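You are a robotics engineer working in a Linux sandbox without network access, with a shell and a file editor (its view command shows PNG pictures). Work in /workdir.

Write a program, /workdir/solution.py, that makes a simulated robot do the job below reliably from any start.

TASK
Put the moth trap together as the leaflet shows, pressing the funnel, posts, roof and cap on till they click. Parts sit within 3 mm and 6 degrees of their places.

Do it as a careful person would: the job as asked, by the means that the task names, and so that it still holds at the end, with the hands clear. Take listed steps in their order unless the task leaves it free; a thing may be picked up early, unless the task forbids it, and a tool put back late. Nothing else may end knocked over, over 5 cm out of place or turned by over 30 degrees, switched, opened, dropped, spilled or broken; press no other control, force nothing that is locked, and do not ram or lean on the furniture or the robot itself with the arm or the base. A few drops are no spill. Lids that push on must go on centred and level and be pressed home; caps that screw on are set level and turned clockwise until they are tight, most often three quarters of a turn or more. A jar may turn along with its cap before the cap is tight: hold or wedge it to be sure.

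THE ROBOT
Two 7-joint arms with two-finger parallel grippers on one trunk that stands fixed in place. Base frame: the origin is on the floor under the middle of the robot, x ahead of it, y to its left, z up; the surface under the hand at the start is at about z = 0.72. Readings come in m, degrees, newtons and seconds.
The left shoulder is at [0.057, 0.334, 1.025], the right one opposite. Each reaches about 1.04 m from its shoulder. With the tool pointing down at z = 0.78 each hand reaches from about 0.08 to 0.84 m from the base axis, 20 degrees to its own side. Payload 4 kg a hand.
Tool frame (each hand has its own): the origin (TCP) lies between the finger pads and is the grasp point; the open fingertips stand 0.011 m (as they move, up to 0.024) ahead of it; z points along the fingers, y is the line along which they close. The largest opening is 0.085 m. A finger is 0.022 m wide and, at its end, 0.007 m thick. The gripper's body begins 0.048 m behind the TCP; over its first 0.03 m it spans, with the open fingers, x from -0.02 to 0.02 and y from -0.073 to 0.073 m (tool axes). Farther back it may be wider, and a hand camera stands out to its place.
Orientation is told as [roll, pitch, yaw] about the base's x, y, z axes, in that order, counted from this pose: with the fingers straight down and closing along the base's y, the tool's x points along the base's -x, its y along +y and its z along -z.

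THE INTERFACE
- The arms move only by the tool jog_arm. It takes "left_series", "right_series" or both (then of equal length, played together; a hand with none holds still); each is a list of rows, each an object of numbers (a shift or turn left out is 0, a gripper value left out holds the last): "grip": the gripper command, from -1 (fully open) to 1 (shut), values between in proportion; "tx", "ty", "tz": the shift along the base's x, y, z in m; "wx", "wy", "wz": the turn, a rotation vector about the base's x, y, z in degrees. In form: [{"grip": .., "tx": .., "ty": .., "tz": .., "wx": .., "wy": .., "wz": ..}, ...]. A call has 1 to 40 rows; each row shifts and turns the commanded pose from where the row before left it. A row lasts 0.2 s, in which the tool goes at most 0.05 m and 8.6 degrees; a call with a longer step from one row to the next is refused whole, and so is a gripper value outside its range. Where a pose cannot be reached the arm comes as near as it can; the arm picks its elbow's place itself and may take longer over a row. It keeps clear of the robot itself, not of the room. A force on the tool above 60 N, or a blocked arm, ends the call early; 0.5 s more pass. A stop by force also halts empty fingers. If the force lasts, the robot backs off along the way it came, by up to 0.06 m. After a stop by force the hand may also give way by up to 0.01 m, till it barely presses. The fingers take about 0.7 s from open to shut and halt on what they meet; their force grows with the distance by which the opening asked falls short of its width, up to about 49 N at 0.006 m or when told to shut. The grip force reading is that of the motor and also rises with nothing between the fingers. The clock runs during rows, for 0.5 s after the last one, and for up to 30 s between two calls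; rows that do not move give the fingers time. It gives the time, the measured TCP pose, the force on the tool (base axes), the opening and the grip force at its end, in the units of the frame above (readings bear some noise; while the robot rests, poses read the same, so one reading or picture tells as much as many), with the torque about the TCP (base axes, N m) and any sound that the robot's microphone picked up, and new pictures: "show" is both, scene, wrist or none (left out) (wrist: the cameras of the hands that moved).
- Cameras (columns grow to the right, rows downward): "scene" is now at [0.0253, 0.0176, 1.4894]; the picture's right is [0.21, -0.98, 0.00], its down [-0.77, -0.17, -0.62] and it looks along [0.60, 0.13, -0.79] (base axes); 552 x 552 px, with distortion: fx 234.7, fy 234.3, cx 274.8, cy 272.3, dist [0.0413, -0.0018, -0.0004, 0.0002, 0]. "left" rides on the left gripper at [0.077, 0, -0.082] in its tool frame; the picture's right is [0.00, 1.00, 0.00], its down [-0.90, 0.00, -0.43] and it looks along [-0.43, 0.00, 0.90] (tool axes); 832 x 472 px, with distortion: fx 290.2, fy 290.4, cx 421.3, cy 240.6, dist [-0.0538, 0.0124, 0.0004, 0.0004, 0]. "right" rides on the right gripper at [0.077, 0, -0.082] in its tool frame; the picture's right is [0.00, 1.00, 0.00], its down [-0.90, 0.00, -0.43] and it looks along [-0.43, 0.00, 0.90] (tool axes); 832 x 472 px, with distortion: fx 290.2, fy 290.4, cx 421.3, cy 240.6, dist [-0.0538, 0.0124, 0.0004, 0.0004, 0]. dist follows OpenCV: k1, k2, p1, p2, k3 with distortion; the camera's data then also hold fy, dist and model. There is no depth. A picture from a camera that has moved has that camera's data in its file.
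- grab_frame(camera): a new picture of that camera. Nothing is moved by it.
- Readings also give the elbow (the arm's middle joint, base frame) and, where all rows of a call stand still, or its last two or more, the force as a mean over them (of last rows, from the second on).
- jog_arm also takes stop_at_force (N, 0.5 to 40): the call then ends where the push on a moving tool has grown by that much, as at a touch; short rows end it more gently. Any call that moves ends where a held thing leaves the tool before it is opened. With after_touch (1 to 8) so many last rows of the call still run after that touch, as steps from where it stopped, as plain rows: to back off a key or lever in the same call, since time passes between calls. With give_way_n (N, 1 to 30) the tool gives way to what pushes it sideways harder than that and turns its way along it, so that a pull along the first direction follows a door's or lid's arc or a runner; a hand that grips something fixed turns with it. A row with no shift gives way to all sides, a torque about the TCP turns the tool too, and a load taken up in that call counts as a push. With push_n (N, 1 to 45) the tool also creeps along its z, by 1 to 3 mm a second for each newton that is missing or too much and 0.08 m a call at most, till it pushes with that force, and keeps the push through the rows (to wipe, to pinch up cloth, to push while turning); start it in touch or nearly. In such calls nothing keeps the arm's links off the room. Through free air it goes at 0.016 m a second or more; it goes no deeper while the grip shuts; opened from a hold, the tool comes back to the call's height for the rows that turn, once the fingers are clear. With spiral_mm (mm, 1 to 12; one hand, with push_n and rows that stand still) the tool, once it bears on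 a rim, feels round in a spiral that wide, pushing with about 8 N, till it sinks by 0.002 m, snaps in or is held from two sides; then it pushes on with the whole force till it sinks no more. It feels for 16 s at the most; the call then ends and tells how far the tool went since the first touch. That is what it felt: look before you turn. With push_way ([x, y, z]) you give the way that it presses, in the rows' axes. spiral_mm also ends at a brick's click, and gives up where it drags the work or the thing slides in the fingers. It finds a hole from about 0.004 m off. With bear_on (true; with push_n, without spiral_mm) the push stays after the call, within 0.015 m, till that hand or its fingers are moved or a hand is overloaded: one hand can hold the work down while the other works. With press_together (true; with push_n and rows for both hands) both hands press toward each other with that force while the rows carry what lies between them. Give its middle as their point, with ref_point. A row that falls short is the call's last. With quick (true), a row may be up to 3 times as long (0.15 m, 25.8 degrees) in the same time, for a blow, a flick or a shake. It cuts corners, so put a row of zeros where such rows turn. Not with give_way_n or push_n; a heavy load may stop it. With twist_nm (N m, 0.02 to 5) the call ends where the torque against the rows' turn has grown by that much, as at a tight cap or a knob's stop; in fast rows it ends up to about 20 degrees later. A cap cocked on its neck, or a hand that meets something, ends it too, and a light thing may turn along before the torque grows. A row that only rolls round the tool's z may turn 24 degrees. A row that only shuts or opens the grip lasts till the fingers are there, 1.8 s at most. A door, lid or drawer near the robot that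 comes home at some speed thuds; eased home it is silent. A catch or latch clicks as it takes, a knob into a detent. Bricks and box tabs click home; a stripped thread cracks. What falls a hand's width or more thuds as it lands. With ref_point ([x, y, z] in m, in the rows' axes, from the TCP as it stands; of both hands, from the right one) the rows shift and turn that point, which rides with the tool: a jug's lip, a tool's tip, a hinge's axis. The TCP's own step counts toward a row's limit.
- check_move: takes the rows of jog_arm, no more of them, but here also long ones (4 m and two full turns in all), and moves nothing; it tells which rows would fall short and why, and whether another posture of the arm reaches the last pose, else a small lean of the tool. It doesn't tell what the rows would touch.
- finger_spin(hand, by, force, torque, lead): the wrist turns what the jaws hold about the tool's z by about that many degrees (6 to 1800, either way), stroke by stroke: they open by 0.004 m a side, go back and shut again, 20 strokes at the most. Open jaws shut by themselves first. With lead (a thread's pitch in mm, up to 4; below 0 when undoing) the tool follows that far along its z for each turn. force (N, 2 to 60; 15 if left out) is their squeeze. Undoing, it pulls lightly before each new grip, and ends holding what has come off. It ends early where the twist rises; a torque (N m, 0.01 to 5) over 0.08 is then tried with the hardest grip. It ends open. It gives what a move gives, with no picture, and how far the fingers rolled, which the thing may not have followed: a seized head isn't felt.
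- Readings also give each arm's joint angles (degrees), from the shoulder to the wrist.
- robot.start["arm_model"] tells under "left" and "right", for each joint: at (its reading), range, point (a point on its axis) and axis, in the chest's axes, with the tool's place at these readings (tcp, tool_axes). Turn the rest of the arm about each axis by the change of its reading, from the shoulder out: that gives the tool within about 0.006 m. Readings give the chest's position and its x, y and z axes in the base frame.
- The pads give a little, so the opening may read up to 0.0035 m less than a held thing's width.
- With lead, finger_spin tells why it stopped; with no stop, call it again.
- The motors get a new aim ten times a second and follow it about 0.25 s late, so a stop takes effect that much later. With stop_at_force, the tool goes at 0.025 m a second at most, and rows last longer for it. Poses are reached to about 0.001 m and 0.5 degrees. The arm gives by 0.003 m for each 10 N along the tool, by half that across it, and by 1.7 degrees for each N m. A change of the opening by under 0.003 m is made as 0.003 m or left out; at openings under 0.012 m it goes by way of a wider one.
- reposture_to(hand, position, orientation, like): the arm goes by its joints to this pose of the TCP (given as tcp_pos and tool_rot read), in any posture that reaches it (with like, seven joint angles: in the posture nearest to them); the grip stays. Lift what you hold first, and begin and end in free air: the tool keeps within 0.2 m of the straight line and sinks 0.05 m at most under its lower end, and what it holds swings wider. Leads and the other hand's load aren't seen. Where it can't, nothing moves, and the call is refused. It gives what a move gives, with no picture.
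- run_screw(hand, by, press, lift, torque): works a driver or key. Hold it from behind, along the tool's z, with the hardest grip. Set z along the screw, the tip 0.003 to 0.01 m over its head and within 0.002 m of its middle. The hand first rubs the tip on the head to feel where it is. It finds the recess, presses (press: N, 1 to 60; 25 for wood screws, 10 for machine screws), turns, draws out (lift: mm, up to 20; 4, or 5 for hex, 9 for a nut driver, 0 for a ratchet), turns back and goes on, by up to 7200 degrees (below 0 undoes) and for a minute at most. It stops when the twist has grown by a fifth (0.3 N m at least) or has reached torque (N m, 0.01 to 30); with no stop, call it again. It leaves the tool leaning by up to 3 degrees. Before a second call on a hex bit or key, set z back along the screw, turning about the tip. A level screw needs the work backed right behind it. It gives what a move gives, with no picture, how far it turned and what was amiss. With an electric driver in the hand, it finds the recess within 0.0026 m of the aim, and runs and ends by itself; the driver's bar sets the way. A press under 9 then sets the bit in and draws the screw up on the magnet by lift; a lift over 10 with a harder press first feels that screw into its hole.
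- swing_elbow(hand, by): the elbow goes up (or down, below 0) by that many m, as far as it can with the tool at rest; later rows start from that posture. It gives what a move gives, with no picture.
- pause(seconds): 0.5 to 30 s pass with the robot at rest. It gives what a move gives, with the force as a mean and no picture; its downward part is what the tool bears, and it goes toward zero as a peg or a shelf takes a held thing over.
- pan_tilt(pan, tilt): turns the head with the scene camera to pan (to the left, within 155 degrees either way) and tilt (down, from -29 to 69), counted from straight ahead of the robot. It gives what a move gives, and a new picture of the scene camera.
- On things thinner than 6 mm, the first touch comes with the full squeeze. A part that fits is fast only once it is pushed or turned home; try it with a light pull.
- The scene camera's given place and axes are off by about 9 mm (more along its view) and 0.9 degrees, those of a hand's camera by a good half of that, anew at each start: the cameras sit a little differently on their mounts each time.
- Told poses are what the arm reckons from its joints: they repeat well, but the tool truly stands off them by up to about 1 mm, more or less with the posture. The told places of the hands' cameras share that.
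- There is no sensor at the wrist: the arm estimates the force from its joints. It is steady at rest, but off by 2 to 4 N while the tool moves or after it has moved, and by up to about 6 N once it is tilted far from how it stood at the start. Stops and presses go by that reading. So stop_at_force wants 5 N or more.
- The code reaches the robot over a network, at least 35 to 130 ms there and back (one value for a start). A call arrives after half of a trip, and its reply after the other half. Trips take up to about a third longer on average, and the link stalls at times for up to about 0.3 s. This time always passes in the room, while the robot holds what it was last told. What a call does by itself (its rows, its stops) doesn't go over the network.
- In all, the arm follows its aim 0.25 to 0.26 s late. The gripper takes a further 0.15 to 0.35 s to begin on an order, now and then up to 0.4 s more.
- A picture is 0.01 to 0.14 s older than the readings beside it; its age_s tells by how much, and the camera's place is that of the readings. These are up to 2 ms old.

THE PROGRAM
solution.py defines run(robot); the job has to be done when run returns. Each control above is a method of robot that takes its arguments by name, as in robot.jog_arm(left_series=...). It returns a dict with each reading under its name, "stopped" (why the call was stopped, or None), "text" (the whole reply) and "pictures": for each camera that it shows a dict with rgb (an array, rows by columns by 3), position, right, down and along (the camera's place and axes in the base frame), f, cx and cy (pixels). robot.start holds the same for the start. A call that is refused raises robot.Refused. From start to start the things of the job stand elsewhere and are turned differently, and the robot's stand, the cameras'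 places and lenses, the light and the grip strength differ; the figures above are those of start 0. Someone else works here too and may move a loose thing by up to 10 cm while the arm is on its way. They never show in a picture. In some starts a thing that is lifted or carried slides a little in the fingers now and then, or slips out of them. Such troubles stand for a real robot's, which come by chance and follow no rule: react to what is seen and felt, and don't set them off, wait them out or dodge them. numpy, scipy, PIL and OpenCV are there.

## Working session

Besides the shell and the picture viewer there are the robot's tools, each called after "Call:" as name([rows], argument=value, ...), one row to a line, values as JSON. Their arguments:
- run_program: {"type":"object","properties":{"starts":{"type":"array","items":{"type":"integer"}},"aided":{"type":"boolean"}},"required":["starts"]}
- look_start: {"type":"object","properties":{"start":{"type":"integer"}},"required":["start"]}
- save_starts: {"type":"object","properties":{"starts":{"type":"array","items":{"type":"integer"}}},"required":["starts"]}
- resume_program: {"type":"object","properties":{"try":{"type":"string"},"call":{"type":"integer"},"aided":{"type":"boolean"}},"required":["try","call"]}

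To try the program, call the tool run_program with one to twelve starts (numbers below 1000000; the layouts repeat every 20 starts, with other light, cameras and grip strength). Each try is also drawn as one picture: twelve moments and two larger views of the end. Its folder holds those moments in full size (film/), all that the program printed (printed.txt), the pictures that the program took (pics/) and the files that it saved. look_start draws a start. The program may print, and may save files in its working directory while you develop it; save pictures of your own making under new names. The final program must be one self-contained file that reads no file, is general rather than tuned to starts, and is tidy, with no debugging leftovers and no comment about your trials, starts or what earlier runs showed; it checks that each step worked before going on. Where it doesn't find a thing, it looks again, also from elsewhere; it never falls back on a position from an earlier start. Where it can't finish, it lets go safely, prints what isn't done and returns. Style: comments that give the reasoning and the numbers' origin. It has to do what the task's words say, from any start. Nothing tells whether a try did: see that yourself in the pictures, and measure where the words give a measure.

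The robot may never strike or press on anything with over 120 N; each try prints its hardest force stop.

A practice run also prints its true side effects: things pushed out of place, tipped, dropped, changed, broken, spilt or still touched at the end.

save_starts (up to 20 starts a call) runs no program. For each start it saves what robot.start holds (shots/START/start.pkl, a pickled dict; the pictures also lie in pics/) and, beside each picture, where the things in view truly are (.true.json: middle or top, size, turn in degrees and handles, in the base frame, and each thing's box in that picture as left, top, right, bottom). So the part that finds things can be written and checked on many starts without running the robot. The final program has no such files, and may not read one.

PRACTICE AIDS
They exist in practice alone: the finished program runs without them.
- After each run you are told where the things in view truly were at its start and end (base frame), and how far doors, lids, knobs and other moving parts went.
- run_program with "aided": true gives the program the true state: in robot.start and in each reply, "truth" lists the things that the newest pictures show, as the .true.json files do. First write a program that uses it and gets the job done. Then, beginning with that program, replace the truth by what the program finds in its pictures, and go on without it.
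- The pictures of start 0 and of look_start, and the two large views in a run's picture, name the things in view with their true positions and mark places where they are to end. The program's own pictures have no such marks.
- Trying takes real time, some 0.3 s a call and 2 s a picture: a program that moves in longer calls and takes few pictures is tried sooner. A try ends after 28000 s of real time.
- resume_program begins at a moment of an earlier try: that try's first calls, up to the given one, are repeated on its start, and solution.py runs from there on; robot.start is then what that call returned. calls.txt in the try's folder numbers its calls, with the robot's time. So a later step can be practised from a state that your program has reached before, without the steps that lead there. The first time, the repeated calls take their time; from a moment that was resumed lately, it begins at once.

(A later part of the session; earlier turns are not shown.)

```bash
cd /workdir && cat src/d_find.py src/e_hand.py
```

```text
# --------------------------------------------------------------------------------- finding

# All of the table that a hand can get at.
AREA = np.stack(np.meshgrid(np.arange(0.2, 0.96, 0.01), np.arange(-0.7, 0.76, 0.01)), -1)


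def sightings(view, rests):
    """(score, thing) wherever on the table this one view suggests one of the resting poses."""
    shape = rests[0].shape
    to_hint = cv2.distanceTransform((~view.hints[shape.colour]).astype(np.uint8), cv2.DIST_L2, 3)
    found = []
    for x, y in AREA[::5, ::5].reshape(-1, 2):
        middle = rests[0].middle + (x, y, TABLE)
        pixel = view.project(middle[None])[0]
        scale = view.focal[0] / apply(inv(view.camera), middle)[2]
        if scale < 0 or (np.abs(pixel - view.size / 2) > view.size / 2).any():
            continue
        if to_hint[view.index(pixel)] > scale * (0.03 + shape.radius * (shape is BUCKET)):
            continue
        if any(score > 0.6 and norm(t.middle - middle) < 1.5 * shape.radius for score, t in found):
            continue
        reach = int(np.clip(0.032 * scale, 13, 35))     # covers the 50 mm between two places
        score, thing = max((slid(view, rest.moved(shift(x, y, TABLE)), reach) for rest in rests),
                           key=lambda result: result[0])
        if score > 0.2:
            found.append(slid(view, thing, 6))
    return found


def support(thing, views, known):
    """The thing's score in each view that ought to show a fair share of it."""
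    reach = 3 if all(view.hand.calibrated for view in views) else 9
    return {view: slid(view, thing, reach, known)[0] for view in views
            if len(Edges(view, thing, known).pixels)
            > max(30, len(Edges(view.with_nothing_hidden(), thing).pixels) / 2)}


def witnesses(scores):
    """The views that show a thing, if most do and two at least. That rules out the leaflet's
    drawings of the parts, which do not lie at the table's height."""
    agreeing = [view for view, score in scores.items() if score > 0.35]
    return agreeing if len(agreeing) > max(len(scores) / 2, 1) else []


def overlap(thing, known):
    """Whether it would take up the room of a known thing, so that it must be a mistake."""
    room = min(thing.shape.radius, thing.shape.height / 2) / 3
    return any(other.distance(thing.middle) < room for other in known)


def find(rests, views, known=()):
    """All things that rest on the table in one of these ways, the surest first."""
    guesses = sorted(((score, view, thing) for view in views for score, thing in sightings(view, rests)
                      if score > 0.35 and not overlap(thing, known)), key=lambda guess: -guess[0])
    tried, found = [], []
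    for _, view, thing in guesses:
        if (len(tried) < 60 and all(norm(thing.middle - middle) > 0.003 for middle in tried)
                and all(norm(thing.middle - other.middle) > 0.008 for other in found)):
            tried.append(thing.middle)
            if agreeing := witnesses(support(thing, views, known)):
                refit(thing, agreeing if view.hand.calibrated else [view], known)
                if thing.agreement > 0.5 and not overlap(thing, known):
                    found.append(thing)
    return distinct(found)


class Poll:
    """What some pixels of a view tell of a missing part: 1 where they have its colour, -1 where
    they have another, and 0 where they show a finger or a known thing of that colour."""

    def __init__(self, view, pixels, colour, known):
        self.eye, self.rays = view.eye, view.rays(pixels)
        self.votes = np.where(view.hints[colour][view.index(pixels)], 1, -1)
        self.votes[view.colour_at(pixels) == HIDDEN] = 0
        self.lengths = (TABLE - self.eye[2]) / np.minimum(self.rays[:, 2], -0.01)
        for thing in known:
            entries = thing.entry(self.eye, self.rays, -0.002)
            self.lengths = np.minimum(self.lengths, entries.min(1))
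            self.votes[np.isfinite(entries[:, thing.shape.solids[:, 0] == colour]).any(1)] = 0

    def votes_for(self, thing):
        return self.votes[thing.entry(self.eye, self.rays).min(1) < self.lengths].sum()


def clouds(colour, views, known):
    """The middles of the largest clouds of points, up to the trap's height, in which the views
    agree to see a colour that no known thing accounts for."""
    cells = np.array([np.insert(AREA, 2, TABLE + z, axis=2) for z in np.arange(0.005, 0.26, 0.01)])
    likely = sum(view.hints[colour][view.index(view.project(cells.reshape(-1, 3)))]
                 for view in views).reshape(cells.shape[:3]) >= 2
    points, votes = cells[likely], 0
    for view in views:
        poll = Poll(view, view.project(points), colour, known)
        in_sight = norm(points - view.eye, axis=1) < poll.lengths
        votes = votes + np.minimum(poll.votes, 2 * poll.votes) * in_sight      # a no counts double
    likely[likely] = votes >= 2
    labels, count = label(likely, np.ones((3, 3, 3)))
    groups = sorted((cells[labels == k + 1] for k in range(count)), key=len, reverse=True)
    return [group.mean(0) for group in groups[:30]]


def silhouette_fits(shape, middle, views, known):
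    """The two poses near a place, ends swapped, in which the shape covers most of its colour."""
    size = np.hypot(shape.radius, shape.height / 2)
    grid = np.mgrid[-1.4:1.4:36j, -1.4:1.4:36j].reshape(2, -1).T * size
    polls = [Poll(view, view.project(middle) + grid * view.focal / norm(middle - view.eye),
                  shape.colour, known) for view in views]

    def placed(values):     # three shifts in sizes and two tilts in steps of 60 degrees
        return Thing(shape, shape.about(middle + values[:3] * size, rotation([*values[3:] * 60, 0])))

    def loss(values):
        thing = placed(values)
        return -sum(poll.votes_for(thing) for poll in polls)

    tilts = np.mgrid[-3:3:19j, -3:3:19j].reshape(2, -1).T
    starts = sorted((np.r_[0, 0, 0, tilt] for tilt in tilts if norm(tilt) <= 3), key=loss)
    opposite = next(s for s in starts if placed(s).T[:, 2] @ placed(starts[0]).T[:, 2] < 0)
    return [placed(minimize(loss, start, method='Nelder-Mead', options={
        'initial_simplex': start + 0.2 * np.eye(6, 5), 'xatol': 0.01, 'fatol': 3}).x).T
        for start in (starts[0], opposite)]


def find_propped(shape, views, known):
    """Things of a shape in any pose, such as leaning on the bucket or lying on the rack."""
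    found = []
    for middle in clouds(shape.colour, views, known):
        for T in silhouette_fits(shape, middle, views, known):
            free = Thing(shape, T, np.repeat([0.01, 10], 3))
            adjust([free], views, (8, 5), known)
            if free.agreement > 0.3:
                refit(free, views, known)
                thing = free.reversed() if shape.two_way and free.T[2, 2] < 0 else Thing(shape, free.T)
                thing.propped = True
                # Free to take any pose, it must fit clearly better than one that rests on the table.
                thing.agreement, thing.edges_seen = free.agreement, 0.8 * free.edges_seen
                if thing.agreement > 0.6 and thing.merit > 60 and not overlap(thing, known):
                    found.append(thing)
    return found


def distinct(things):
    """Of things that are the same one seen twice, or seen in two ways, keep the best."""
    apart = []
    for thing in sorted(things, key=lambda thing: -thing.merit):
        if all(norm((thing.middle - other.middle)[:2]) > max(1.8 * thing.shape.radius, 0.02)
               for other in apart):
            apart.append(thing)
    return apart


def right_way_round(thing, views, known, earlier):
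    """A cap shows its hollow side. A post's ends look alike, so keep what was known of it."""
    if thing.shape is CAP:
        ways = [thing, thing.reversed()]
        for way in ways:
            adjust([way], views, (3, 2), known)
        return max(ways, key=lambda way: way.merit)
    if thing.shape is POST and thing.lies and any(
            old.lies and norm(old.middle - thing.middle) < 0.12 and old.T[:, 2] @ thing.T[:, 2] < 0
            for old in earlier):
        return thing.reversed()
    return thing


def find_pads(view):
    """Shift the camera on its mount, by up to 15 mm, until the open fingers are where it sees them."""
    hand, trials = view.hand, []
    for depth in np.arange(-0.015, 0.016, 0.003):
        hand.mount = hand.told_mount @ shift(0, 0, depth)
        score, offset = PadEdges(view).best_shift(35)
        across = -offset / view.focal * inv(hand.mount)[2, 3]
        trials.append((score, hand.mount @ shift(*across, 0)))
    hand.mount = max(trials, key=lambda trial: trial[0])[1]
    adjust([], [view], (6, 4, 2), hands=[hand])


def calibrate(hands, views):
    """Fit the cameras' mounts to the pads and to the three large parts."""
    things = [thing for shape in (FUNNEL, ROOF, BUCKET)
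              for thing in find([Thing(shape)], views)[:1]]
    adjust(things, views, (10, 6, 4, 3, 2, 2), hands=hands)
    note('calibrate', [round(float(x.agreement), 2) for x in things + hands], *[np.r_[(inv(h.told_mount) @ h.mount)[:3, 3] * 1000, rotation_vector((inv(h.told_mount) @ h.mount)[:3, :3])] for h in hands])  # DEV
    if sum(thing.agreement > 0.7 for thing in things) < 2 or min(hand.agreement for hand in hands) < 0.5:
        raise Setback('the cameras could not be checked against the parts')
    for hand in hands:
        hand.calibrated = True


def orange_columns(views, known):
    """The rack and the cage's stand, about 20 mm high: wherever most views see orange."""
    cells = np.c_[AREA.reshape(-1, 2), np.full(AREA[..., 0].size, TABLE + 0.02)]
    colours = np.array([view.colour_at(view.project(cells)) for view in views])
    orange = (colours == ORANGE).sum(0) > np.maximum((colours != HIDDEN).sum(0) / 2, 1)
    for thing in known:
        orange &= norm(cells[:, :2] - thing.middle[:2], axis=1) > thing.shape.radius + 0.005
    return np.c_[cells[orange, :2], np.tile((0.008, TABLE + 0.02), (orange.sum(), 1))]


# ---------------------------------------------------------------------------------- moving

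OPENING = 0.024     # the jaws come down 12 mm clear of either side of a part


def hand_spheres(gap):
    """Spheres (x, y, z, radius) that fill the hand, in the tool's axes, as the other hand's camera
    sees it. The first 12 are the fingertips, and the next 8 the rest of the fingers."""
    half, tip = gap / 2, fingertip(gap)
    spheres = [(x, side * (half + 0.0035), tip - back, 0.0035)
               for x in (-0.0075, 0, 0.0075) for side in (1, -1) for back in (0.0035, 0.012)]
    for side in (1, -1):
        spheres += [(0, side * (half + out), tip - back, radius) for out, back, radius in (
            (0.007, 0.015, 0.007), (0.006, 0.028, 0.011), (0.009, 0.046, 0.014), (0.027, 0.049, 0.009))]
    spheres += [(0, y, -0.066, 0.021) for y in np.linspace(-0.055, 0.055, 6)]      # the body
    spheres += [(0, 0, z, 0.044) for z in np.arange(-0.115, -0.35, -0.04)]         # the wrist
    spheres += [(0.065, y, -0.15, 0.027) for y in (-0.025, 0.025)]                 # its housing
    spheres += [(0.05, 0, -0.11, 0.02), (0.08, 0, -0.09, 0.024)]                   # the camera
    return np.array(spheres + [(-0.043, 0, -0.1, 0.026)])                          # a box behind it


def rim_spheres(thing):
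    """Points round the rims of a thing, as spheres without size."""
    angles = np.radians(np.arange(0, 360, 30))
    points = [(x + radius * np.cos(a), y + radius * np.sin(a), z)
              for _, x, y, radius, *ends in thing.shape.solids for z in ends for a in angles]
    return np.c_[apply(thing.T, points), np.zeros(len(points))]


def beside_and_above(T, spheres, columns):
    """How far each sphere's middle is outside each column's flank, and above its top."""
    centres = apply(T, spheres[:, :3])[:, None]
    return (norm(centres[..., :2] - columns[:, :2], axis=2) - columns[:, 2],
            centres[..., 2] - columns[:, 3])


def clearance(T, spheres, columns):
    beside, above = beside_and_above(T, spheres, columns)
    return (np.hypot(np.maximum(beside, 0), np.maximum(above, 0)) - spheres[:, 3:]).min()


def raised(T, height):
    return shift(0, 0, height) @ T


def step_between(a, b):
    values = *(b[:3, 3] - a[:3, 3]), *rotation_vector(b[:3, :3] @ a[:3, :3].T)
    return dict(zip(('tx', 'ty', 'tz', 'wx', 'wy', 'wz'), map(float, values)))


def rows_along(poses, stride):
    """Rows through the poses that start and end gently, within `stride` and 7 degrees a row."""
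    poses = np.array(poses)
    turns = Rotation.from_matrix(poses[:, :3, :3])
    lengths = np.hypot(norm(np.diff(poses[:, :3, 3], axis=0), axis=1) / stride,
                       np.degrees((turns[1:] * turns[:-1].inv()).magnitude()) / 7)
    at = np.r_[0, np.cumsum(lengths + 1e-6)]
    time = np.linspace(0, 1, int(1.5 * at[-1]) + 2)
    wanted = np.minimum(time * time * (3 - 2 * time), 1) * at[-1]       # top speed 1.5 times the mean
    places = np.stack([np.interp(wanted, at, poses[:, k, 3]) for k in range(3)], 1)
    path = [pose(R, place) for R, place in zip(Slerp(at, turns)(wanted).as_matrix(), places)]
    return [step_between(a, b) for a, b in zip(path, path[1:])]


class Hand:
    """One arm with its gripper and camera."""

    def __init__(self, robot, side):
        self.robot, self.side = robot, side
        self.outward = 1 if side == 'left' else -1
        self.shoulder = np.array([0.057, 0.334 * self.outward, 1.025])
        self.home = tool_pose((0.33, 0.43 * self.outward, 1.05), 55 * self.outward)
        self.held = None        # the Thing in the fingers, in the tool's axes
        self.taken_at = None    # the tool's pose where it could be put back
        self.least_gap = 0.0    # a smaller gap means that it is gone
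        self.clicks = 0
        self.read(robot.start)
        picture = robot.start['pictures'][side]
        axes = Rotation.from_matrix(np.c_[picture['right'], picture['down'], picture['along']])
        self.mount = self.told_mount = inv(self.tool) @ pose(axes.as_matrix(), picture['position'])
        self.calibrated = False
        self.agreement = self.edges_seen = 0    # how well its pads fitted the picture

    def read(self, reply):
        angles = Rotation.from_euler('xyz', reply[self.side + '_tool_rot'], degrees=True)
        self.tool = pose(angles.as_matrix() @ DOWNWARD, reply[self.side + '_tcp_pos'])
        self.gap = reply[self.side + '_finger_gap']
        self.force = np.array(reply.get(self.side + '_mean force', reply[self.side + '_wrist_force']))
        self.listen(reply)
        if self.held and ('left the tool' in (reply['stopped'] or '') or self.gap < self.least_gap):
            self.held = None
            raise Lost('it slipped out of the fingers')
        return reply['stopped']

    def listen(self, reply):
        self.clicks += sum(line.count('snap') + line.count('click')
                           for line in reply['text'].splitlines() if 'heard' in line)
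        return reply

    def jog(self, rows, **options):
        """Play the rows; returns why they were stopped, if they were."""
        for first in range(0, len(rows), 40):
            series = {self.side + '_series': rows[first:first + 40]}
            stopped = self.read(self.robot.jog_arm(**series, **options))
            if stopped:
                return stopped

    def look(self):
        return View(self.listen(self.robot.grab_frame(camera=self.side))['pictures'][self.side], self)

    def set_gap(self, gap):
        self.jog([{'grip': float(np.clip(1 - 2 * gap / 0.085, -1, 1))}])

    def unfold(self):
        """Go home with the elbow up and the wrist on the branch that `posture` assumes."""
        try:
            self.read(self.robot.reposture_to(
                hand=self.side, position=self.home[:3, 3].tolist(),
                orientation=[0, 0, 55 * self.outward], like=[-68, 5, -55, 103, 4, 74, 145]))
        except self.robot.Refused as why:
            print(f'The {self.side} arm stays in the posture it has: {why}')

    def posture(self, T):
        """With the elbow up: the wrist's distance from the shoulder, its bend, and its roll from
        the end stop. Upper arm 0.421, forearm 0.314 and hand 0.31 are from the arm's model."""
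        pointing = T[:3, 2]
        span = T[:3, 3] - 0.3095 * pointing - self.shoulder
        reach = norm(span)
        cosine = np.clip((0.421 ** 2 + reach ** 2 - 0.314 ** 2) / (2 * 0.421 * reach), -1, 1)
        upward = unit(UP - span * span[2] / reach ** 2)
        forearm = span - 0.421 * (cosine * span / reach + np.sqrt(1 - cosine ** 2) * upward)
        roll = self.outward * heading((-forearm @ T[:3, 0], -forearm @ T[:3, 1]))
        return reach, angle_between(forearm, pointing), (roll + 10) % 360 - 10

    def strain(self, T):
        """How awkward a pose is: 0 to about 5, or infinite near a joint's limit or a stretch."""
        reach, bend, roll = self.posture(T)
        if not (0.31 < reach < 0.724 and 12 < bend < 112 and 8 < roll < 340):
            return np.inf
        return (max(reach - 0.62, 0) / 0.05) ** 2 + ((roll - 90) / 120) ** 2 + max(30 - roll, 0) / 20

    def unwound(self, T):
        """Place, yaw and lean, with the yaw counted so that the wrist never passes its stop."""
        yaw, lean = yaw_and_lean(T)
        about = heading(T[:3, 3] - self.shoulder) + self.outward * self.posture(T)[2]
        return np.r_[T[:3, 3], about + wrapped(yaw - about), lean]

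    def route(self, start, goal, spheres, columns):
        """Three legs: straight up, over all columns with 20 mm to spare, straight down."""
        ends = np.linspace(self.unwound(start), self.unwound(goal), 25)
        poses = [tool_pose(end[:3], end[3], end[4:]) for end in ends]
        lifts = np.zeros(25)
        for k, T in enumerate(poses):
            beside, above = beside_and_above(T, spheres, columns)
            lifts[k] = np.max(0.02 + spheres[:, 3:] - above, initial=0,
                              where=beside < spheres[:, 3:] + 0.025)
        # A string pulled tight over the needed heights makes a smooth arch.
        for i, j in itertools.combinations(range(25), 2):
            lifts[i:j + 1] = np.maximum(lifts[i:j + 1], np.linspace(lifts[i], lifts[j], j - i + 1))
        arch = [raised(T, lift) for T, lift in zip(poses, lifts)]
        return [[start, arch[0]], arch, [arch[-1], goal]]

    def spheres(self, gap=None, held=None):
        held = held or self.held
        own = hand_spheres(self.gap if gap is None else gap)
        return np.r_[own, rim_spheres(held)] if held else own

    def can_follow(self, stops):
        ends = np.concatenate([np.linspace(self.unwound(a), self.unwound(b), 8)[1:]
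                               for a, b in zip([self.tool, *stops], stops)])
        poses = [tool_pose(end[:3], end[3], end[4:]) for end in ends]
        rows = [step_between(a, b) for a, b in zip([self.tool, *poses], poses)]
        return 'fall short' not in self.robot.check_move(**{self.side + '_series': rows})['text']

    def travel(self, goal, columns, floor=TABLE + CAGE.height):
        """Someone may have moved things, so as a rule keep above the tallest of the small parts."""
        legs = self.route(self.tool, goal, self.spheres(), np.r_[columns, [(0, 0, 9, floor)]])
        stride = 0.03 if self.held else 0.045
        self.follow([row for leg in legs for row in rows_along(leg, stride)], goal)

    def move(self, goal, stride=0.02):
        self.follow(rows_along([self.tool, goal], stride), goal)

    def follow(self, rows, goal):
        stopped = self.jog(rows)
        if stopped or norm(self.tool[:3, 3] - goal[:3, 3]) > 0.01:
            raise Setback(f'the {self.side} arm did not get where it was sent ({stopped})')

    def settle(self, goal, point):
        """The joints stick by up to 1 mm; correct until a point of the tool is within 0.25 mm."""
        self.move(goal)
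        for _ in range(4):
            off = apply(goal, point) - apply(self.tool, point)
            if norm(off[:2]) < 0.00025 and norm(rotation_vector(goal[:3, :3] @ self.tool[:3, :3].T)) < 0.4:
                break
            self.jog([step_between(self.tool, goal)])

    def feel_down(self, distance):
        """Go down until something pushes back with 6 N; less would be within the force's error."""
        count = int(distance / 0.002) + 1
        return self.jog([{'tz': -distance / count}] * count, stop_at_force=6)

    def press(self):
        """Push down harder step by step until it clicks, and ease off. The arm yields by 1 mm for
        2.4 N. Push fits take up to 45 N (task), and the robot stops by itself at 60 N. A hand that
        sinks by 6 mm bears on nothing firm, or slides along what it holds."""
        clicks, pushed, top = self.clicks, 0.0, self.tool[2, 3]
        while self.clicks == clicks and self.force[2] < 51 and top - self.tool[2, 3] < 0.006:
            step = 0.003 if self.force[2] < 40 else 0.0015
            if self.jog([{'tz': -step / 2}] * 2 + [{}] * 2):
                return
            pushed += step
            note('press', pushed * 1000, (top - self.tool[2, 3]) * 1000, self.force, self.clicks - clicks)  # DEV
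        self.jog([{'tz': (pushed - (top - self.tool[2, 3])) / 4}] * 4)

    def let_go(self):
        """Open and rise straight up, until the fingers are 20 mm above what they held."""
        held, self.held = self.held.moved(self.tool), None
        self.set_gap(self.gap + OPENING)
        lowest = apply(self.tool, self.spheres()[:, :3])[:, 2].min()
        self.move(raised(self.tool, held.columns()[:, 3].max() + 0.02 - lowest))
```

```bash
cd /workdir && cat src/f_plan.py; sed -n 1,200p src/g_job.py
```

```text
# -------------------------------------------------------------------------------- planning

TABLE_TOP = [(0, 0, 9, TABLE)]      # as a column
TILTS = (0, 12, -12, 22, -22, 33, -33, 45, -45, 57, -57, 68, -68, 78, -78, 90, -90)


@dataclass
class Plan:
    """A way to bring a thing to a goal. `grasp` is the tool's pose in the thing's axes."""
    cost: float
    part: Part
    thing: Thing
    hand: Hand
    grasp: np.ndarray
    goal: np.ndarray


def workable(tool):
    """The jaws stay level, and the hand leans about their line by 60 degrees at most."""
    return abs(tool[2, 1]) < 0.2 and tool[2, 2] < -0.5


def grasps(part, thing):
    """Tool poses in the part's axes, with the grip 11 mm behind the fingertips if there is room."""
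    tip = fingertip(part.width)
    corners = [(0.011, 0, tip), (-0.011, 0, tip)]
    ground = max(rim_spheres(thing)[:, 2].min() + 0.001, TABLE) if thing.propped else TABLE
    for grip, tilt in itertools.product(part.grips, TILTS):
        grasp = grip @ turn(y=tilt) @ pose(DOWNWARD) @ shift(0, 0, 0.011 - tip)
        tool = thing.T @ raised(grasp, max(part.floor - apply(grasp, corners)[:, 2].min(), 0))
        if workable(tool):
            lowest = apply(tool, corners)[:, 2].min()
            yield inv(thing.T) @ raised(tool, max(ground + 0.0018 - lowest, 0))


def crowding(T, spheres, columns):
    """A cost that begins 25 mm from the nearest column and is infinite within 1.5 mm of it."""
    room = clearance(T, spheres, columns)
    return np.inf if room < 0.0015 else (max(0.025 - room, 0) / 0.01) ** 2


def leaflet_cost(T, spheres, x):
    """The leaflet stands behind the parts and leans back by about 20 degrees. It is taken to begin
    at x, or at 0.72 if that is farther: no part of the hand should go beyond that."""
    centres = apply(T, spheres[:, :3])
    beyond = centres[:, 0] + spheres[:, 3] - max(x, 0.72) - 0.3 * (centres[:, 2] - TABLE)
    return (max(beyond.max(), 0) / 0.01) ** 2


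def effort(hand, T, rise):
    """Cost of working at a pose and at `rise` above it. An upright hand sees and aims best."""
    return hand.strain(T) + hand.strain(raised(T, rise)) + (angle_between(T[:3, 2], -UP) / 15) ** 2


def placements(hand, part, grasp, goals, columns):
    """(cost, goal) for the goals at which this hand can put the part, the cheapest first."""
    spheres = hand_spheres(part.width + OPENING)[20:]       # the fingers belong next to the seat
    columns = np.r_[columns, TABLE_TOP]
    costs = [(effort(hand, tool, part.depth + 0.025), tool, goal)
             for goal in goals if workable(tool := goal @ grasp)]
    costs = [(cost + crowding(tool, spheres, columns) + leaflet_cost(tool, spheres, goal[0, 3]), goal)
             for cost, tool, goal in costs if cost < np.inf]
    return sorted((entry for entry in costs if entry[0] < np.inf), key=lambda entry: entry[0])


def plans(hands, part, thing, goals, columns):
    """The ways to take the thing and put it at one of the goals, from the easiest 60 grasps."""
    spheres = hand_spheres(part.width + OPENING)
    picks = []
    for grasp in grasps(part, thing):
        tool = thing.T @ grasp
        body = apply(tool, spheres[20:, :3])
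        if (np.minimum(thing.distance(body), body[:, 2] - TABLE) - spheres[20:, 3]).min() > 0.005:
            cost = (crowding(tool, spheres, columns)
                    + leaflet_cost(tool, spheres, thing.middle[0] + part.shape.radius + 0.025))
            picks += [(cost + effort(hand, tool, 0.08), hand, grasp) for hand in hands]
    found = []
    for cost, hand, grasp in sorted(picks, key=lambda pick: pick[0]):
        if cost < np.inf and len(found) < 60:
            found += [Plan(cost + more, part, thing, hand, grasp, goal)
                      for more, goal in placements(hand, part, grasp, goals, columns)[:1]]
    return found


def room_at(spot, columns):
    return (norm(columns[:, :2] - spot[:2], axis=1) - columns[:, 2]).min()


def spots(x_range, y_range):
    return [np.array([x, y, TABLE]) for x in np.arange(*x_range, 0.01) for y in np.arange(*y_range, 0.01)]


def open_spots(columns, shape):
    """The most open places to the right of, before and to the left of the robot, if there is room
    for the shape to stand or lie."""
    best = [max(spots((0.42, 0.62), (y - 0.13, y + 0.13)), key=lambda spot: room_at(spot, columns))
            for y in (-0.26, 0, 0.26)]
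    return [spot for spot in best
            if room_at(spot, columns) > max(shape.radius, shape.height / 2) + 0.015]


def working_spot(hands, trap, columns):
    """A free place for the bucket that both arms reach upright, or None if its own will do.
    At the height of the cap, that is within 0.6 m of both shoulders."""
    def stretch(spot):
        return max(norm(spot[:2] - hand.shoulder[:2]) for hand in hands)

    def cost(spot):
        room = room_at(spot, columns) - BUCKET.radius
        return (np.inf if room < 0.025 else (max(0.07 - room, 0) / 0.015) ** 2
                + (max(stretch(spot) - 0.53, 0) / 0.025) ** 2 + norm(spot - here) / 0.2)

    here = trap.T[:3, 3]
    best = min(spots((0.38, 0.6), (-0.16, 0.17)), key=cost)
    return best if stretch(here) > 0.6 and cost(best) < cost(here) - 1 else None


# --------------------------------------------------------------------------------- the job

# x, y, z and yaw of the left hand for looking over the table; the right hand mirrors them. The
# quarter turn between them tells the camera's offset on the hand from the places of the parts.
VIEWPOINTS = np.array([(0.42, 0.22, 1.08, 10), (0.60, 0.20, 1.04, 15),
                       (0.55, -0.02, 1.04, 90), (0.55, 0.20, 1.04, 100)])
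OTHER_VIEWPOINTS = np.array([(0, 0, 0, 0), (-0.03, 0.1, 0, 20), (-0.09, -0.04, 0.02, 35)])
ATTEMPTS = 8


class Job:
    def __init__(self, robot):
        self.robot = robot
        self.hands = [Hand(robot, side) for side in ('left', 'right')]
        self.bucket, *self.todo = parts_in_order()
        self.built = BUCKET         # the shape of the parts that are finished
        self.trap = None            # those as a Thing, with the next part if it sits on them
        self.loose = {}             # for each shape, the Things of it on the table
        self.blocks = np.zeros((0, 4))
        self.surveys = 0
        self.may_be_upside_down = False

    # What is where

    def things(self, without=None):
        known = [self.trap, *itertools.chain(*self.loose.values())]
        return [thing for thing in known if thing and thing is not without]

    def columns(self, without=None):
        return np.concatenate([self.blocks] + [thing.columns() for thing in self.things(without)])

    @property
    def holder(self):
        return next((hand for hand in self.hands if hand.held), None)

    @property
    def next_is_on(self):
        return self.trap.shape is not self.built

    def make_way(self, hand):
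        for other in self.hands:
            if other is not hand and norm(other.tool[:3, 3] - other.home[:3, 3]) > 0.02:
                other.travel(other.home, self.columns())

    def travel(self, hand, goal, **options):
        self.make_way(hand)
        hand.travel(goal, self.columns(), **options)

    def survey(self):
        """Look over the table with the empty hands, from other places each time."""
        points = VIEWPOINTS + OTHER_VIEWPOINTS[self.surveys % len(OTHER_VIEWPOINTS)]
        self.surveys += 1
        views = []
        for hand in self.hands:
            if not hand.held:
                self.travel(hand, hand.home)
                for k, (x, y, z, yaw) in enumerate(points):
                    self.travel(hand, tool_pose((x, y * hand.outward, z), yaw * hand.outward))
                    if k == 0 and not hand.calibrated:
                        hand.set_gap(0.085)
                        find_pads(hand.look())
                    elif hand.gap > 0.003:
                        hand.set_gap(0)         # shut fingers hide least
                    views.append(hand.look())
        if not self.hands[0].calibrated:
            calibrate(self.hands, views)
        self.find_trap(views)
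        if not self.holder:
            self.find_loose(views)
            self.blocks = orange_columns(views, self.things())

    def find_trap(self, views):
        """The next part may be on it already, if it was let go or fell just over its seat."""
        part = self.todo[0]
        grown = self.built.joined(part.shape, part.seat)
        found = distinct(find([Thing(self.built)], views) + find([Thing(grown)], views))
        if not found:
            raise Setback('the bucket is not to be seen')
        # The three sockets look alike, so take the turn that is nearest to the last.
        trap, before = found[0], heading(self.trap.T[:, 0]) if self.trap else 0
        trap.T = trap.T @ turn(z=120 * round((before - heading(trap.T[:, 0])) / 120))
        self.trap = trap
        trap.shape = grown if not self.holder and self.sits(part, views) else self.built
        note('found trap', trap.T[:3, 3] * 1000, heading(trap.T[:, 0]), trap.agreement, 'next is on', self.next_is_on)  # DEV

    def find_loose(self, views):
        earlier, self.loose = self.loose, {}
        missing = self.todo[1:] if self.next_is_on else self.todo
        for part in sorted(missing, key=lambda part: -part.shape.radius):
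            if part.shape not in self.loose:
                wanted = sum(other.shape is part.shape for other in missing)
                found = find([part.upright or Thing(part.shape)], views, self.things())
                if part.fallen and (self.surveys > 1 or len(found) < wanted):
                    found = distinct(found + find(part.fallen, views, self.things()))
                sure = [thing for thing in found if thing.agreement > 0.78]
                if self.surveys > 1 and len(sure) < wanted:
                    found = distinct(found + find_propped(part.shape, views, self.things() + sure))
                self.loose[part.shape] = [
                    right_way_round(thing, views, self.things(), earlier.get(part.shape, []))
                    for thing in found[:wanted]]
                note('found', part.name, *[np.r_[t.middle * 1000, t.T[2, 2], t.agreement, t.merit, t.propped] for t in self.loose[part.shape]])  # DEV

    def follow(self, thing, view, behind=()):
        """Bring a thing's pose up to date from a close view; it must still be about where it was."""
        before = thing.middle  # DEV
        thing.T = slid(view, thing, 20, behind)[1].T
        refit(thing, [view], behind)
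        note('follow', thing.middle * 1000, (thing.middle - before) * 1000, thing.agreement, thing.edges_seen)  # DEV
        if thing.agreement < 0.45 or thing.edges_seen < 25:
            raise Setback('it is not where it was')
        return view

    # Taking and setting down

    def plans(self, part, things, goals):
        return [plan for thing in things
                for plan in plans(self.hands, part, thing, goals, self.columns(thing))]

    def choose(self, options):
        """The cheapest plan that the arm can really follow."""
        for plan in sorted(options, key=lambda plan: plan.cost)[:30]:
            self.make_way(plan.hand)
            pick, place = plan.thing.T @ plan.grasp, plan.goal @ plan.grasp
            if plan.hand.can_follow([raised(pick, 0.08), pick, raised(pick, 0.08),
                                     raised(place, plan.part.depth + 0.025), place]):
                note('plan', plan.part.name, plan.hand.side, plan.cost, plan.hand.unwound(pick), plan.hand.unwound(place))  # DEV
                return plan
            note('cannot follow', plan.hand.side, plan.cost, LAST['text'][:150])  # DEV

    def take(self, plan):
        if plan is None:
            raise Setback('no hand can get at it')
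        part, thing, hand, grasp = plan.part, plan.thing, plan.hand, plan.grasp
        hand.set_gap(part.width + OPENING)
        lowest = apply(thing.T @ grasp, hand_spheres(part.width)[:12, :3])[:, 2].min()
        clear = thing.columns()[:, 3].max() + 0.01 - lowest
        self.travel(hand, raised(thing.T @ grasp, 0.08))
        far = self.follow(thing, hand.look(), self.things(thing))
        hand.move(raised(thing.T @ grasp, clear))
        near = self.follow(thing, hand.look(), self.things(thing))
        adjust([thing], [far, near], behind=self.things(thing))
        tool = thing.T @ grasp
        hand.settle(raised(tool, clear), (0, 0, 0))
        hand.feel_down(hand.tool[2, 3] - tool[2, 3])
        if hand.tool[2, 3] > tool[2, 3] + 0.003:
            raise Setback('the fingers met something on their way down')
        hand.set_gap(0)
        note('gripped', hand.gap * 1000, (hand.tool[:3, 3] - tool[:3, 3]) * 1000)  # DEV
        if abs(hand.gap - part.width) > 0.0035:
            hand.set_gap(part.width + OPENING)
            raise Setback('the fingers did not close on it properly')
        # The jaws have centred it and lined it up. Only the arm's miss along them is left, and
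        # that is known better than a picture of a small part could tell it.
        miss = inv(hand.tool) @ tool
        held = shift(*miss[:3, 3] * (1, 0, 1)) @ turn(y=rotation_vector(miss[:3, :3])[1]) @ inv(grasp)
        grip = min((apply(held, grip[:3, 3]) for grip in part.grips), key=norm)
        pivot = shift(*grip) @ turn(y=np.degrees(np.arctan2(-held[0, 2], -held[2, 2])))
        hand.held = Thing(part.shape, held, (0.0004, 0.0004, 0.002, 0.5, 0.4, 1.5), pivot)
        hand.least_gap, hand.taken_at = hand.gap - 0.003, hand.tool
        if thing is self.trap:
            self.trap = None
        else:
            self.loose[part.shape].remove(thing)
            self.draw_clear(hand, thing)
        return hand

    def draw_clear(self, hand, thing):
        """The funnel and the roof overhang the bucket's foot by up to 20 mm. A part from under
        them would lift the trap if it went straight up."""
        if (thing.middle[2] < TABLE + BUCKET.height
                and clearance(hand.tool, rim_spheres(hand.held), self.trap.columns()) < 0.008):
            away = shift(*unit((thing.middle - self.trap.middle) * (1, 1, 0)) * 0.028)
            hand.taken_at = away @ hand.tool
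            hand.move(raised(hand.taken_at, 0.022), stride=0.005)

    def set_down(self, hand, tool, **options):
        self.travel(hand, raised(tool, 0.02), **options)
        hand.feel_down(0.025)
        hand.let_go()

    def bring_bucket_near(self):
        spot = working_spot(self.hands, self.trap, self.columns(self.trap))
        if spot is not None:
            goals = [shift(*spot) @ turn(z=yaw) for yaw in range(0, 360, 20)]
            plan = self.choose(self.plans(self.bucket, [self.trap], goals))
            hand = self.take(plan)
            self.set_down(hand, plan.goal @ inv(hand.held.T), floor=TABLE)
            self.trap = Thing(BUCKET, plan.goal)
            self.follow(self.trap, hand.look())

    def lay_out(self, part, thing):
        """Set a part down in the open, so that a hand can take it from there to its seat. Taken
        with a lean and set down with the opposite one, it makes a quarter turn."""
        def cost(laid):
            return min((plan.cost for plan in self.plans(part, [laid], self.seats(part))), default=99)

        goals = []
        for rest in [Thing(part.shape)] * (part.upright is None) + list(part.fallen[:1]):
            ways = [rest.moved(shift(*spot) @ turn(z=yaw)) for yaw in range(0, 360, 30)
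```

```bash
cd /workdir && sed -n 200,440p src/g_job.py; sed -n 20,34p src/c_vision.py; cat dev/x2.py dev/dbg.py
```

```text
            ways = [rest.moved(shift(*spot) @ turn(z=yaw)) for yaw in range(0, 360, 30)
                    for spot in open_spots(self.columns(thing), part.shape)]
            goals += [laid.T @ turn(z=roll)
                      for laid in sorted(ways, key=cost)[:8] for roll in range(0, 360, 15)]
        plan = self.choose(self.plans(part, [thing], goals)) or self.choose(
            self.plans(part.held_otherwise(), [thing], goals))
        hand = self.take(plan)
        hand.taken_at = plan.goal @ inv(hand.held.T)
        self.put_back()
        self.loose[part.shape].append(Thing(part.shape, plan.goal))

    # Fitting

    def seats(self, part):
        """The poses in which the part may sit. Only the roof's holes tie its turn to the trap's."""
        turns = range(0, 360, 120 if part.shape is ROOF else 15)
        return [self.trap.T @ shift(*part.seat) @ turn(z=yaw) for yaw in turns]

    def measure(self, hand):
        """Fit the trap and the held part to one picture, so that the camera's errors cancel."""
        view = hand.look()
        held = hand.held.moved(hand.tool)
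        before = self.trap.middle  # DEV
        held.T = searched(held, [view], SLIDE, np.arange(-4, 13) / 1000)
        if held.shape.keyed:
            # Round grips are really many-sided; the jaws turn them until they bear on two flats.
            held.T = searched(held, [view], TURN, range(-12, 13))
        self.trap.T = slid(view, self.trap, 20, [held])[1].T
        refit(self.trap, [view], [held])
        adjust([self.trap, held], [view], (6, 4, 2.5, 2))
        d = inv(hand.held.pivot) @ inv(hand.tool) @ held.T @ inv(hand.held.T) @ hand.held.pivot  # DEV
        note('measure trap', self.trap.T[:3, 3] * 1000, (self.trap.middle - before) * 1000, heading(self.trap.T[:, 0]), self.trap.agreement, self.trap.edges_seen, 'held', d[:3, 3] * 1000, rotation_vector(d[:3, :3]), held.agreement, held.edges_seen)  # DEV
        if self.trap.agreement < 0.5 or self.trap.edges_seen < 80:
            raise Setback('the trap is not where it was')
        if held.agreement < 0.4:
            hand.held.doubt *= 4
            raise Setback('it has shifted in the fingers')
        return inv(hand.tool) @ held.T

    def side_view(self, hand, hover):
        """A wide part hides the trap under it. Find a pose beside it that shows most of the trap."""
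        view, best = hand.look(), (0, hover)
        for yaw in range(0, 360, 30):
            view.tool = shift(*rotation([0, 0, yaw])[:, 0] * 0.13) @ hover
            cost = hand.strain(view.tool) + leaflet_cost(view.tool, hand.spheres(), 0)
            shown = len(Edges(view, self.trap, [hand.held.moved(view.tool)]).pixels)
            best = max(best, (shown / (10 + cost), view.tool), key=lambda entry: entry[0])
        return best[1]

    def insert(self, hand, part, goal):
        seat = inv(self.trap.T) @ goal
        held = hand.held.T

        def aim(height):
            self.trap.level()
            return raised(self.trap.T @ seat, height) @ inv(held)

        wide = part.shape.radius > 0.05
        hover = part.depth + 0.02
        for nudge in (0, 0, 0.0012, -0.0012):
            self.travel(hand, self.side_view(hand, aim(hover)) if wide else aim(hover))
            held = self.measure(hand)
            if wide:
                self.travel(hand, aim(hover))
            else:
                hand.move(aim(part.depth + 0.008))
                held = self.measure(hand)
            # What one picture leaves least certain is the distance along the camera's view.
            across = shift(*unit(hand.tool[:3, 0] * (1, 1, 0)) * nudge)
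            hand.settle(across @ aim(part.depth + 0.003), held[:3, 3])
            touched = hand.feel_down(part.depth + 0.01)
            proud = hand.tool[2, 3] - aim(0)[2, 3]
            note('down', proud * 1000, (apply(hand.tool, held[:3, 3]) - apply(aim(0), held[:3, 3])) * 1000, hand.force)  # DEV
            if touched and proud < min(0.55 * part.depth, 0.006):
                return
            hand.move(raised(hand.tool, hover - proud), stride=0.01)
        hand.held.doubt *= 4        # it may have turned in the fingers: let the pictures decide
        raise Setback('it did not go into its place')

    def pick_up(self, part):
        """Take the part in a grasp that suits its seat. One that is propped up, or that no such
        grasp can get at, is laid out first."""
        things = self.loose.get(part.shape)
        if not things:
            raise Setback('it is not to be seen')
        plan = self.choose(self.plans(part, [t for t in things if not t.propped], self.seats(part)))
        if plan is None:
            self.lay_out(part, max(things, key=lambda thing: (thing.propped, thing.lies)))
            plan = self.choose(self.plans(part, things[-1:], self.seats(part)))
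        hand = self.take(plan)
        self.may_be_upside_down = plan.thing.lies and part.shape is POST
        return hand, plan.goal

    def put_on(self, part):
        """Take the part, unless it is held already, set it into its seat and let go of it."""
        if hand := self.holder:
            options = placements(hand, part, inv(hand.held.T), self.seats(part), self.columns())
            if not options:
                raise Setback('the hand cannot reach its place')
            goal = options[0][1]
        else:
            hand, goal = self.pick_up(part)
        self.count_clicks_anew()
        self.insert(hand, part, goal)
        if part.shape is FUNNEL:
            # From now on the sockets tell the trap's turn. Pressed at its boss, the funnel would tip.
            self.trap.T = shift(*self.trap.T[:3, 3]) @ turn(z=heading(hand.tool @ hand.held.T[:, 0]))
        elif part.clicks and not self.clicked and angle_between(hand.tool[:3, 2], -UP) < 25:
            hand.press()        # a hand that leans more would give way sideways
        hand.let_go()
        self.trap.shape = self.built.joined(part.shape, part.seat)
        return hand

    def go_over(self, part):
        """Hold a hand 20 mm over the part in the trap, its fingers set for pressing on it. Their
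        six turns all pass between the funnel's bosses. If it has to lean, it presses near the
        low edge of its tips."""
        gap, height = part.face
        spot = apply(self.trap.T, part.seat) + UP * (height + 0.02)
        tools = [tool_pose(spot, heading(self.trap.T[:, 0]) + yaw) @ turn(y=tilt)
                 @ shift(0.006 * np.sign(tilt), 0, -fingertip(gap))
                 for yaw in range(0, 360, 60) for tilt in TILTS[:7]]
        options = sorted(((effort(hand, tool, 0.03) + norm(hand.tool[:3, 3] - spot) / 0.3, hand, tool)
                          for hand in self.hands for tool in tools), key=lambda option: option[0])
        for _, hand, tool in options[:20]:
            self.make_way(hand)
            if hand.can_follow([raised(tool, 0.03), raised(tool, -0.03)]):
                self.travel(hand, raised(tool, 0.02))
                hand.set_gap(gap)
                self.follow(self.trap, hand.look())
                hand.move(shift(*apply(self.trap.T, part.seat)[:2] - spot[:2], 0) @ tool)
                return hand
        raise Setback('no hand can get over it')

    def sits(self, part, views):
        """Whether the part shows within the task's 3 mm and 6 degrees of its place."""
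        seat, under = self.trap.T @ shift(*part.seat), [Thing(self.built, self.trap.T)]
        placed = Thing(part.shape, seat, (0.002, 0.002, 0.002, 3, 3, 3))
        if len(views) > 1:      # one view cannot tell a part that stands proud
            placed.T = searched(placed, views, SLIDE, np.arange(0, 16, 2) / 1000, under)
        adjust([placed], views, behind=under)
        off = norm(placed.middle - Thing(part.shape, seat).middle)
        note('sits', off * 1000, angle_between(placed.T[:3, 2], UP), placed.agreement, placed.edges_seen, 'clicked', self.clicked)  # DEV
        return placed.agreement > 0.45 and off < 0.003 and angle_between(placed.T[:3, 2], UP) < 6

    def inspect(self, hand, part):
        if not self.sits(part, [self.follow(self.trap, hand.look())]):
            raise Setback('it does not sit in its place')

    def count_clicks_anew(self):
        for hand in self.hands:
            hand.clicks = 0

    @property
    def clicked(self):
        return any(hand.clicks for hand in self.hands)

    def turn_over(self, part):
        """A post's ends look alike, but only one of them clicks into the funnel."""
        post = Thing(POST, self.trap.T @ shift(*part.seat)).reversed()
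        self.trap.shape = self.built
        self.loose[POST].append(post)
        self.lay_out(part, post)

    def fit_next(self):
        part = self.todo[0]
        hand = self.go_over(part) if self.next_is_on else self.put_on(part)
        self.inspect(hand, part)
        if part.clicks and not self.clicked:
            hand = self.go_over(part)
            top = hand.tool[2, 3]
            hand.feel_down(0.026)
            if top - hand.tool[2, 3] > 0.015:       # pressed while it stands proud, it shoots off
                hand.press()
            hand.move(raised(hand.tool, 0.04))
            self.inspect(hand, part)
            if not self.clicked:
                if self.may_be_upside_down:
                    self.turn_over(part)
                raise Setback('it did not click')
        self.built = self.trap.shape
        self.todo.remove(part)
        self.count_clicks_anew()

    # Keeping at it

    def put_back(self):
        if hand := self.holder:
            self.set_down(hand, hand.taken_at)

    def persist(self, name, step, look_first=False):
        """Try a step, each time after a fresh look. A held part is kept through one setback;
        after the second it goes back, to be taken anew."""
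        kept = None
        for attempt in range(ATTEMPTS):
            try:
                held = self.holder and self.holder.held
                if held and (held is kept or held.shape is BUCKET):
                    self.put_back()
                kept = held
                if attempt or look_first:
                    self.survey()
                step()
                return True
            except (Setback, self.robot.Refused) as why:
                print(f'{name}: {why}')
                note('SETBACK', name, why)  # DEV
        return False

    def assemble(self):
        for hand in self.hands:
            hand.unfold()
        # If the bucket cannot be moved, the hands may still reach it where it stands.
        look_first = not self.persist('bucket', self.bring_bucket_near, look_first=True)
        while self.todo and self.persist(self.todo[0].name, self.fit_next, look_first):
            look_first = False

    def withdraw(self):
        for step in (self.put_back, lambda: self.make_way(None)):
            try:
                step()
            except (Setback, self.robot.Refused) as why:
                print(f'Withdrawing: {why}')


def run(robot):
    job = Job(robot)
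    try:
        job.assemble()
    finally:
        job.withdraw()
        print('Not fitted: ' + ', '.join(part.name for part in job.todo) if job.todo
              else 'The moth trap is put together.')
        self.hand, self.tool, self.gap = hand, hand.tool, hand.gap
        self.focal = np.array([picture['f'], picture['fy']])
        self.centre, self.lens = np.array([picture['cx'], picture['cy']]), picture['dist']
        rgb = picture['rgb'].astype(np.float32)
        self.size = np.array(rgb.shape[1::-1])
        # The table fills most of any picture: making it mid grey takes out the colour cast.
        pale = (rgb.max(2) > 50) & (rgb.min(2) > 0.6 * rgb.max(2))
        rgb = cv2.GaussianBlur(rgb * (128 / np.median(rgb[pale], 0)), (0, 0), 0.6)
        self.mixes = np.moveaxis(rgb @ MIXES.T, 2, 0).copy()
        hue, saturation, value = cv2.split(cv2.cvtColor(rgb, cv2.COLOR_RGB2HSV))
        self.colours = np.full(hue.shape, WHITE, np.uint8)
        self.colours[(saturation > 0.22) & (hue > 20) & (hue < 65)] = ORANGE
        self.colours[(saturation > 0.3) & (hue > 50 - 14 * saturation) & (hue < 70)] = YELLOW
        # Glossy green mirrors the yellow and orange around it, which turns its dark flanks olive.
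        self.colours[(saturation > 0.2) & (hue >= np.where(value < 60, 55, 70)) & (hue < 170)] = GREEN


# ---- development only: drop parts on purpose
import random as _random
DROP={'left':None}
_jog=Hand.jog
def _dropping_jog(self,rows,**options):
    if 'rng' not in DROP:
        DROP['rng']=_random.Random(int(abs(self.mount[0,3]*1e9+self.robot.start['left_tcp_pos'][0]*1e5))+SEED)
        DROP['left']={k:DROP['rng'].uniform(2,45) for k in DROP['rng'].sample(WHICH,COUNT)}
    name={id(BUCKET):'bucket',id(FUNNEL):'funnel',id(POST):JOB[0].todo[0].name,id(ROOF):'roof',id(CAGE):'cage',id(CAP):'cap'}[id(self.held.shape)] if self.held else None
    if name in DROP['left'] and not options and len(rows)>4 and 'tx' in rows[0]:
        k=int(DROP['left'][name]); DROP['left'][name]-=len(rows)
        if k<len(rows):
            del DROP['left'][name]
            rows=[dict(r) for r in rows[:k+3]]; rows[max(k-1,0)]['grip']=float(1-2*(self.gap+.008)/.085)
            self.held=None; _jog(self,rows); note('DROPPED',name,self.tool[:3,3])
            raise Lost('hook')
    return _jog(self,rows,**options)
Hand.jog=_dropping_jog
JOB=[]; _init=Job.__init__
def _keep_init(self,robot): _init(self,robot); JOB[:]=[self]; DROP.pop('rng',None)
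Job.__init__=_keep_init
SEED=1; WHICH=['post 1','post 3','cap']; COUNT=3; ATTEMPTS=6


# ---- development wrapper (not part of the final program)
import pickle as _pickle, time as _time, traceback as _tb
np.set_printoptions(suppress=True,linewidth=200)
class _Robot:
    def __init__(s,r): s._r=r; s.start=r.start; s.Refused=r.Refused; s.log=[]; s.n=0; s._keep('start',{},r.start)
    def _keep(s,name,kw,reply):
        d=dict(reply)
        if d.get('pictures'): d['pictures']={c:{k:(cv2.imencode('.png',v)[1] if k=='rgb' else v) for k,v in p.items()} for c,p in d['pictures'].items()}
        s.log.append((name,kw,d))
    def __getattr__(s,name):
        def call(**kw):
            global LAST
            try: reply=getattr(s._r,name)(**kw)
            except s._r.Refused as e: s.log.append((name,kw,{'refused':str(e)})); raise
            s._keep(name,kw,reply); LAST=reply; return reply
        return call
_run=run
def run(robot):
    global ROBOT
    ROBOT=r=_Robot(robot); t=_time.process_time()
    try: _run(r)
    except Exception: print(_tb.format_exc())
    finally:
        _pickle.dump(r.log,open('log.pkl','wb')); open('notes.txt','w').write('\n'.join(NOTES))
        print('calls',len(r.log),'cpu %.0f'%(_time.process_time()-t))
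NOTES=[]
def note(*a): NOTES.append('%d '%len(ROBOT.log)+' '.join(str(np.round(x,2)) if isinstance(x,(float,np.ndarray,np.floating)) else str(x) for x in a))
```

```bash
cd /workdir && ls runs | tail -20; cat dev/n.sh dev/zoom.py dev/sub.py; dev/n.sh 028_start63 130 175
```

```text
022_start72
022_start73
022_start74
022_start75
022_start78
022_start79
023_start100
023_start101
024_start0
025_start0
026_start73
026_start79
027_start66
027_start72
027_start74
027_start75
028_start63
028_start65
028_start66
028_start80
#!/bin/bash
# n.sh RUN from to: notes between two calls
awk -v a=${2:-0} -v b=${3:-99999} '$1>=a&&$1<=b' /workdir/runs/$1*/notes.txt | grep -v -E ' press |calibrate' | sed -E 's/measure trap/M/; s/ +/ /g; s/\[ /[/g; s/ \]/]/g' | cut -c1-190
"""zoom.py RUN:call:cx:cy:half ... -> enlarged crops"""
exec(open('/workdir/dev/off.py').read())
ims=[]; logs={}
for s in sys.argv[1:]:
    run_,c,x,y,h=s.split(':'); c,x,y,h=map(int,(c,x,y,h))
    L=logs.setdefault(run_,None) or load(run_); logs[run_]=L
    rgb=list(L[c][2]['pictures'].values())[0]['rgb']
    rgb=(255*(rgb/255.)**.6).astype(np.uint8)
    ims.append(np.array(Image.fromarray(rgb).crop((x-h,y-h,x+h,y+h)).resize((480,480),Image.LANCZOS)))
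sheet(ims,min(3,len(ims)))
def sub(f,a,b):
    f='/workdir/src/'+f; s=open(f).read(); assert s.count(a)==1,(f,s.count(a),a); open(f,'w').write(s.replace(a,b))
def between(f,a,b,new):
    f='/workdir/src/'+f; s=open(f).read(); assert s.count(a)==1,(f,s.count(a),a); i=s.index(a); j=s.index(b,i) if b else len(s); open(f,'w').write(s[:i]+new+s[j:])
133 follow [426.81 -122.61 823.7] [-0.58 0.12 -0.3] 0.96 360
133 sits 1.15 0.77 1.0 53 clicked True
134 plan post 2 right 0.7 [0.43 -0.3 0.78 -45.01 0.03 -0.01 0.] [0.48 -0.11 0.92 -60.35 0.07 0.18 -0.]
137 follow [430.07 -298.65 757.89] [0.72 0.2 -0.22] 0.87 55
139 follow [430.18 -298.74 757.89] [0.1 -0.09 -0.] 0.97 64
142 gripped 12.8 [-0.23 -0.02 0.38]
144 M [427.54 -122.1 719.54] [0.55 0.19 -0.46] -105.38 0.87 329 held [-0.05 -0.01 -0.26] [0.17 0.02 0.] 0.7 28
146 M [427.65 -122.19 719.71] [0.18 -0.1 -0.29] -105.27 0.85 310 held [-0.21 -0.37 6.57] [-0.15 0.04 -0.01] 0.16 7
146 SETBACK post 2 it has shifted in the fingers
156 SETBACK post 2 the bucket is not to be seen
```

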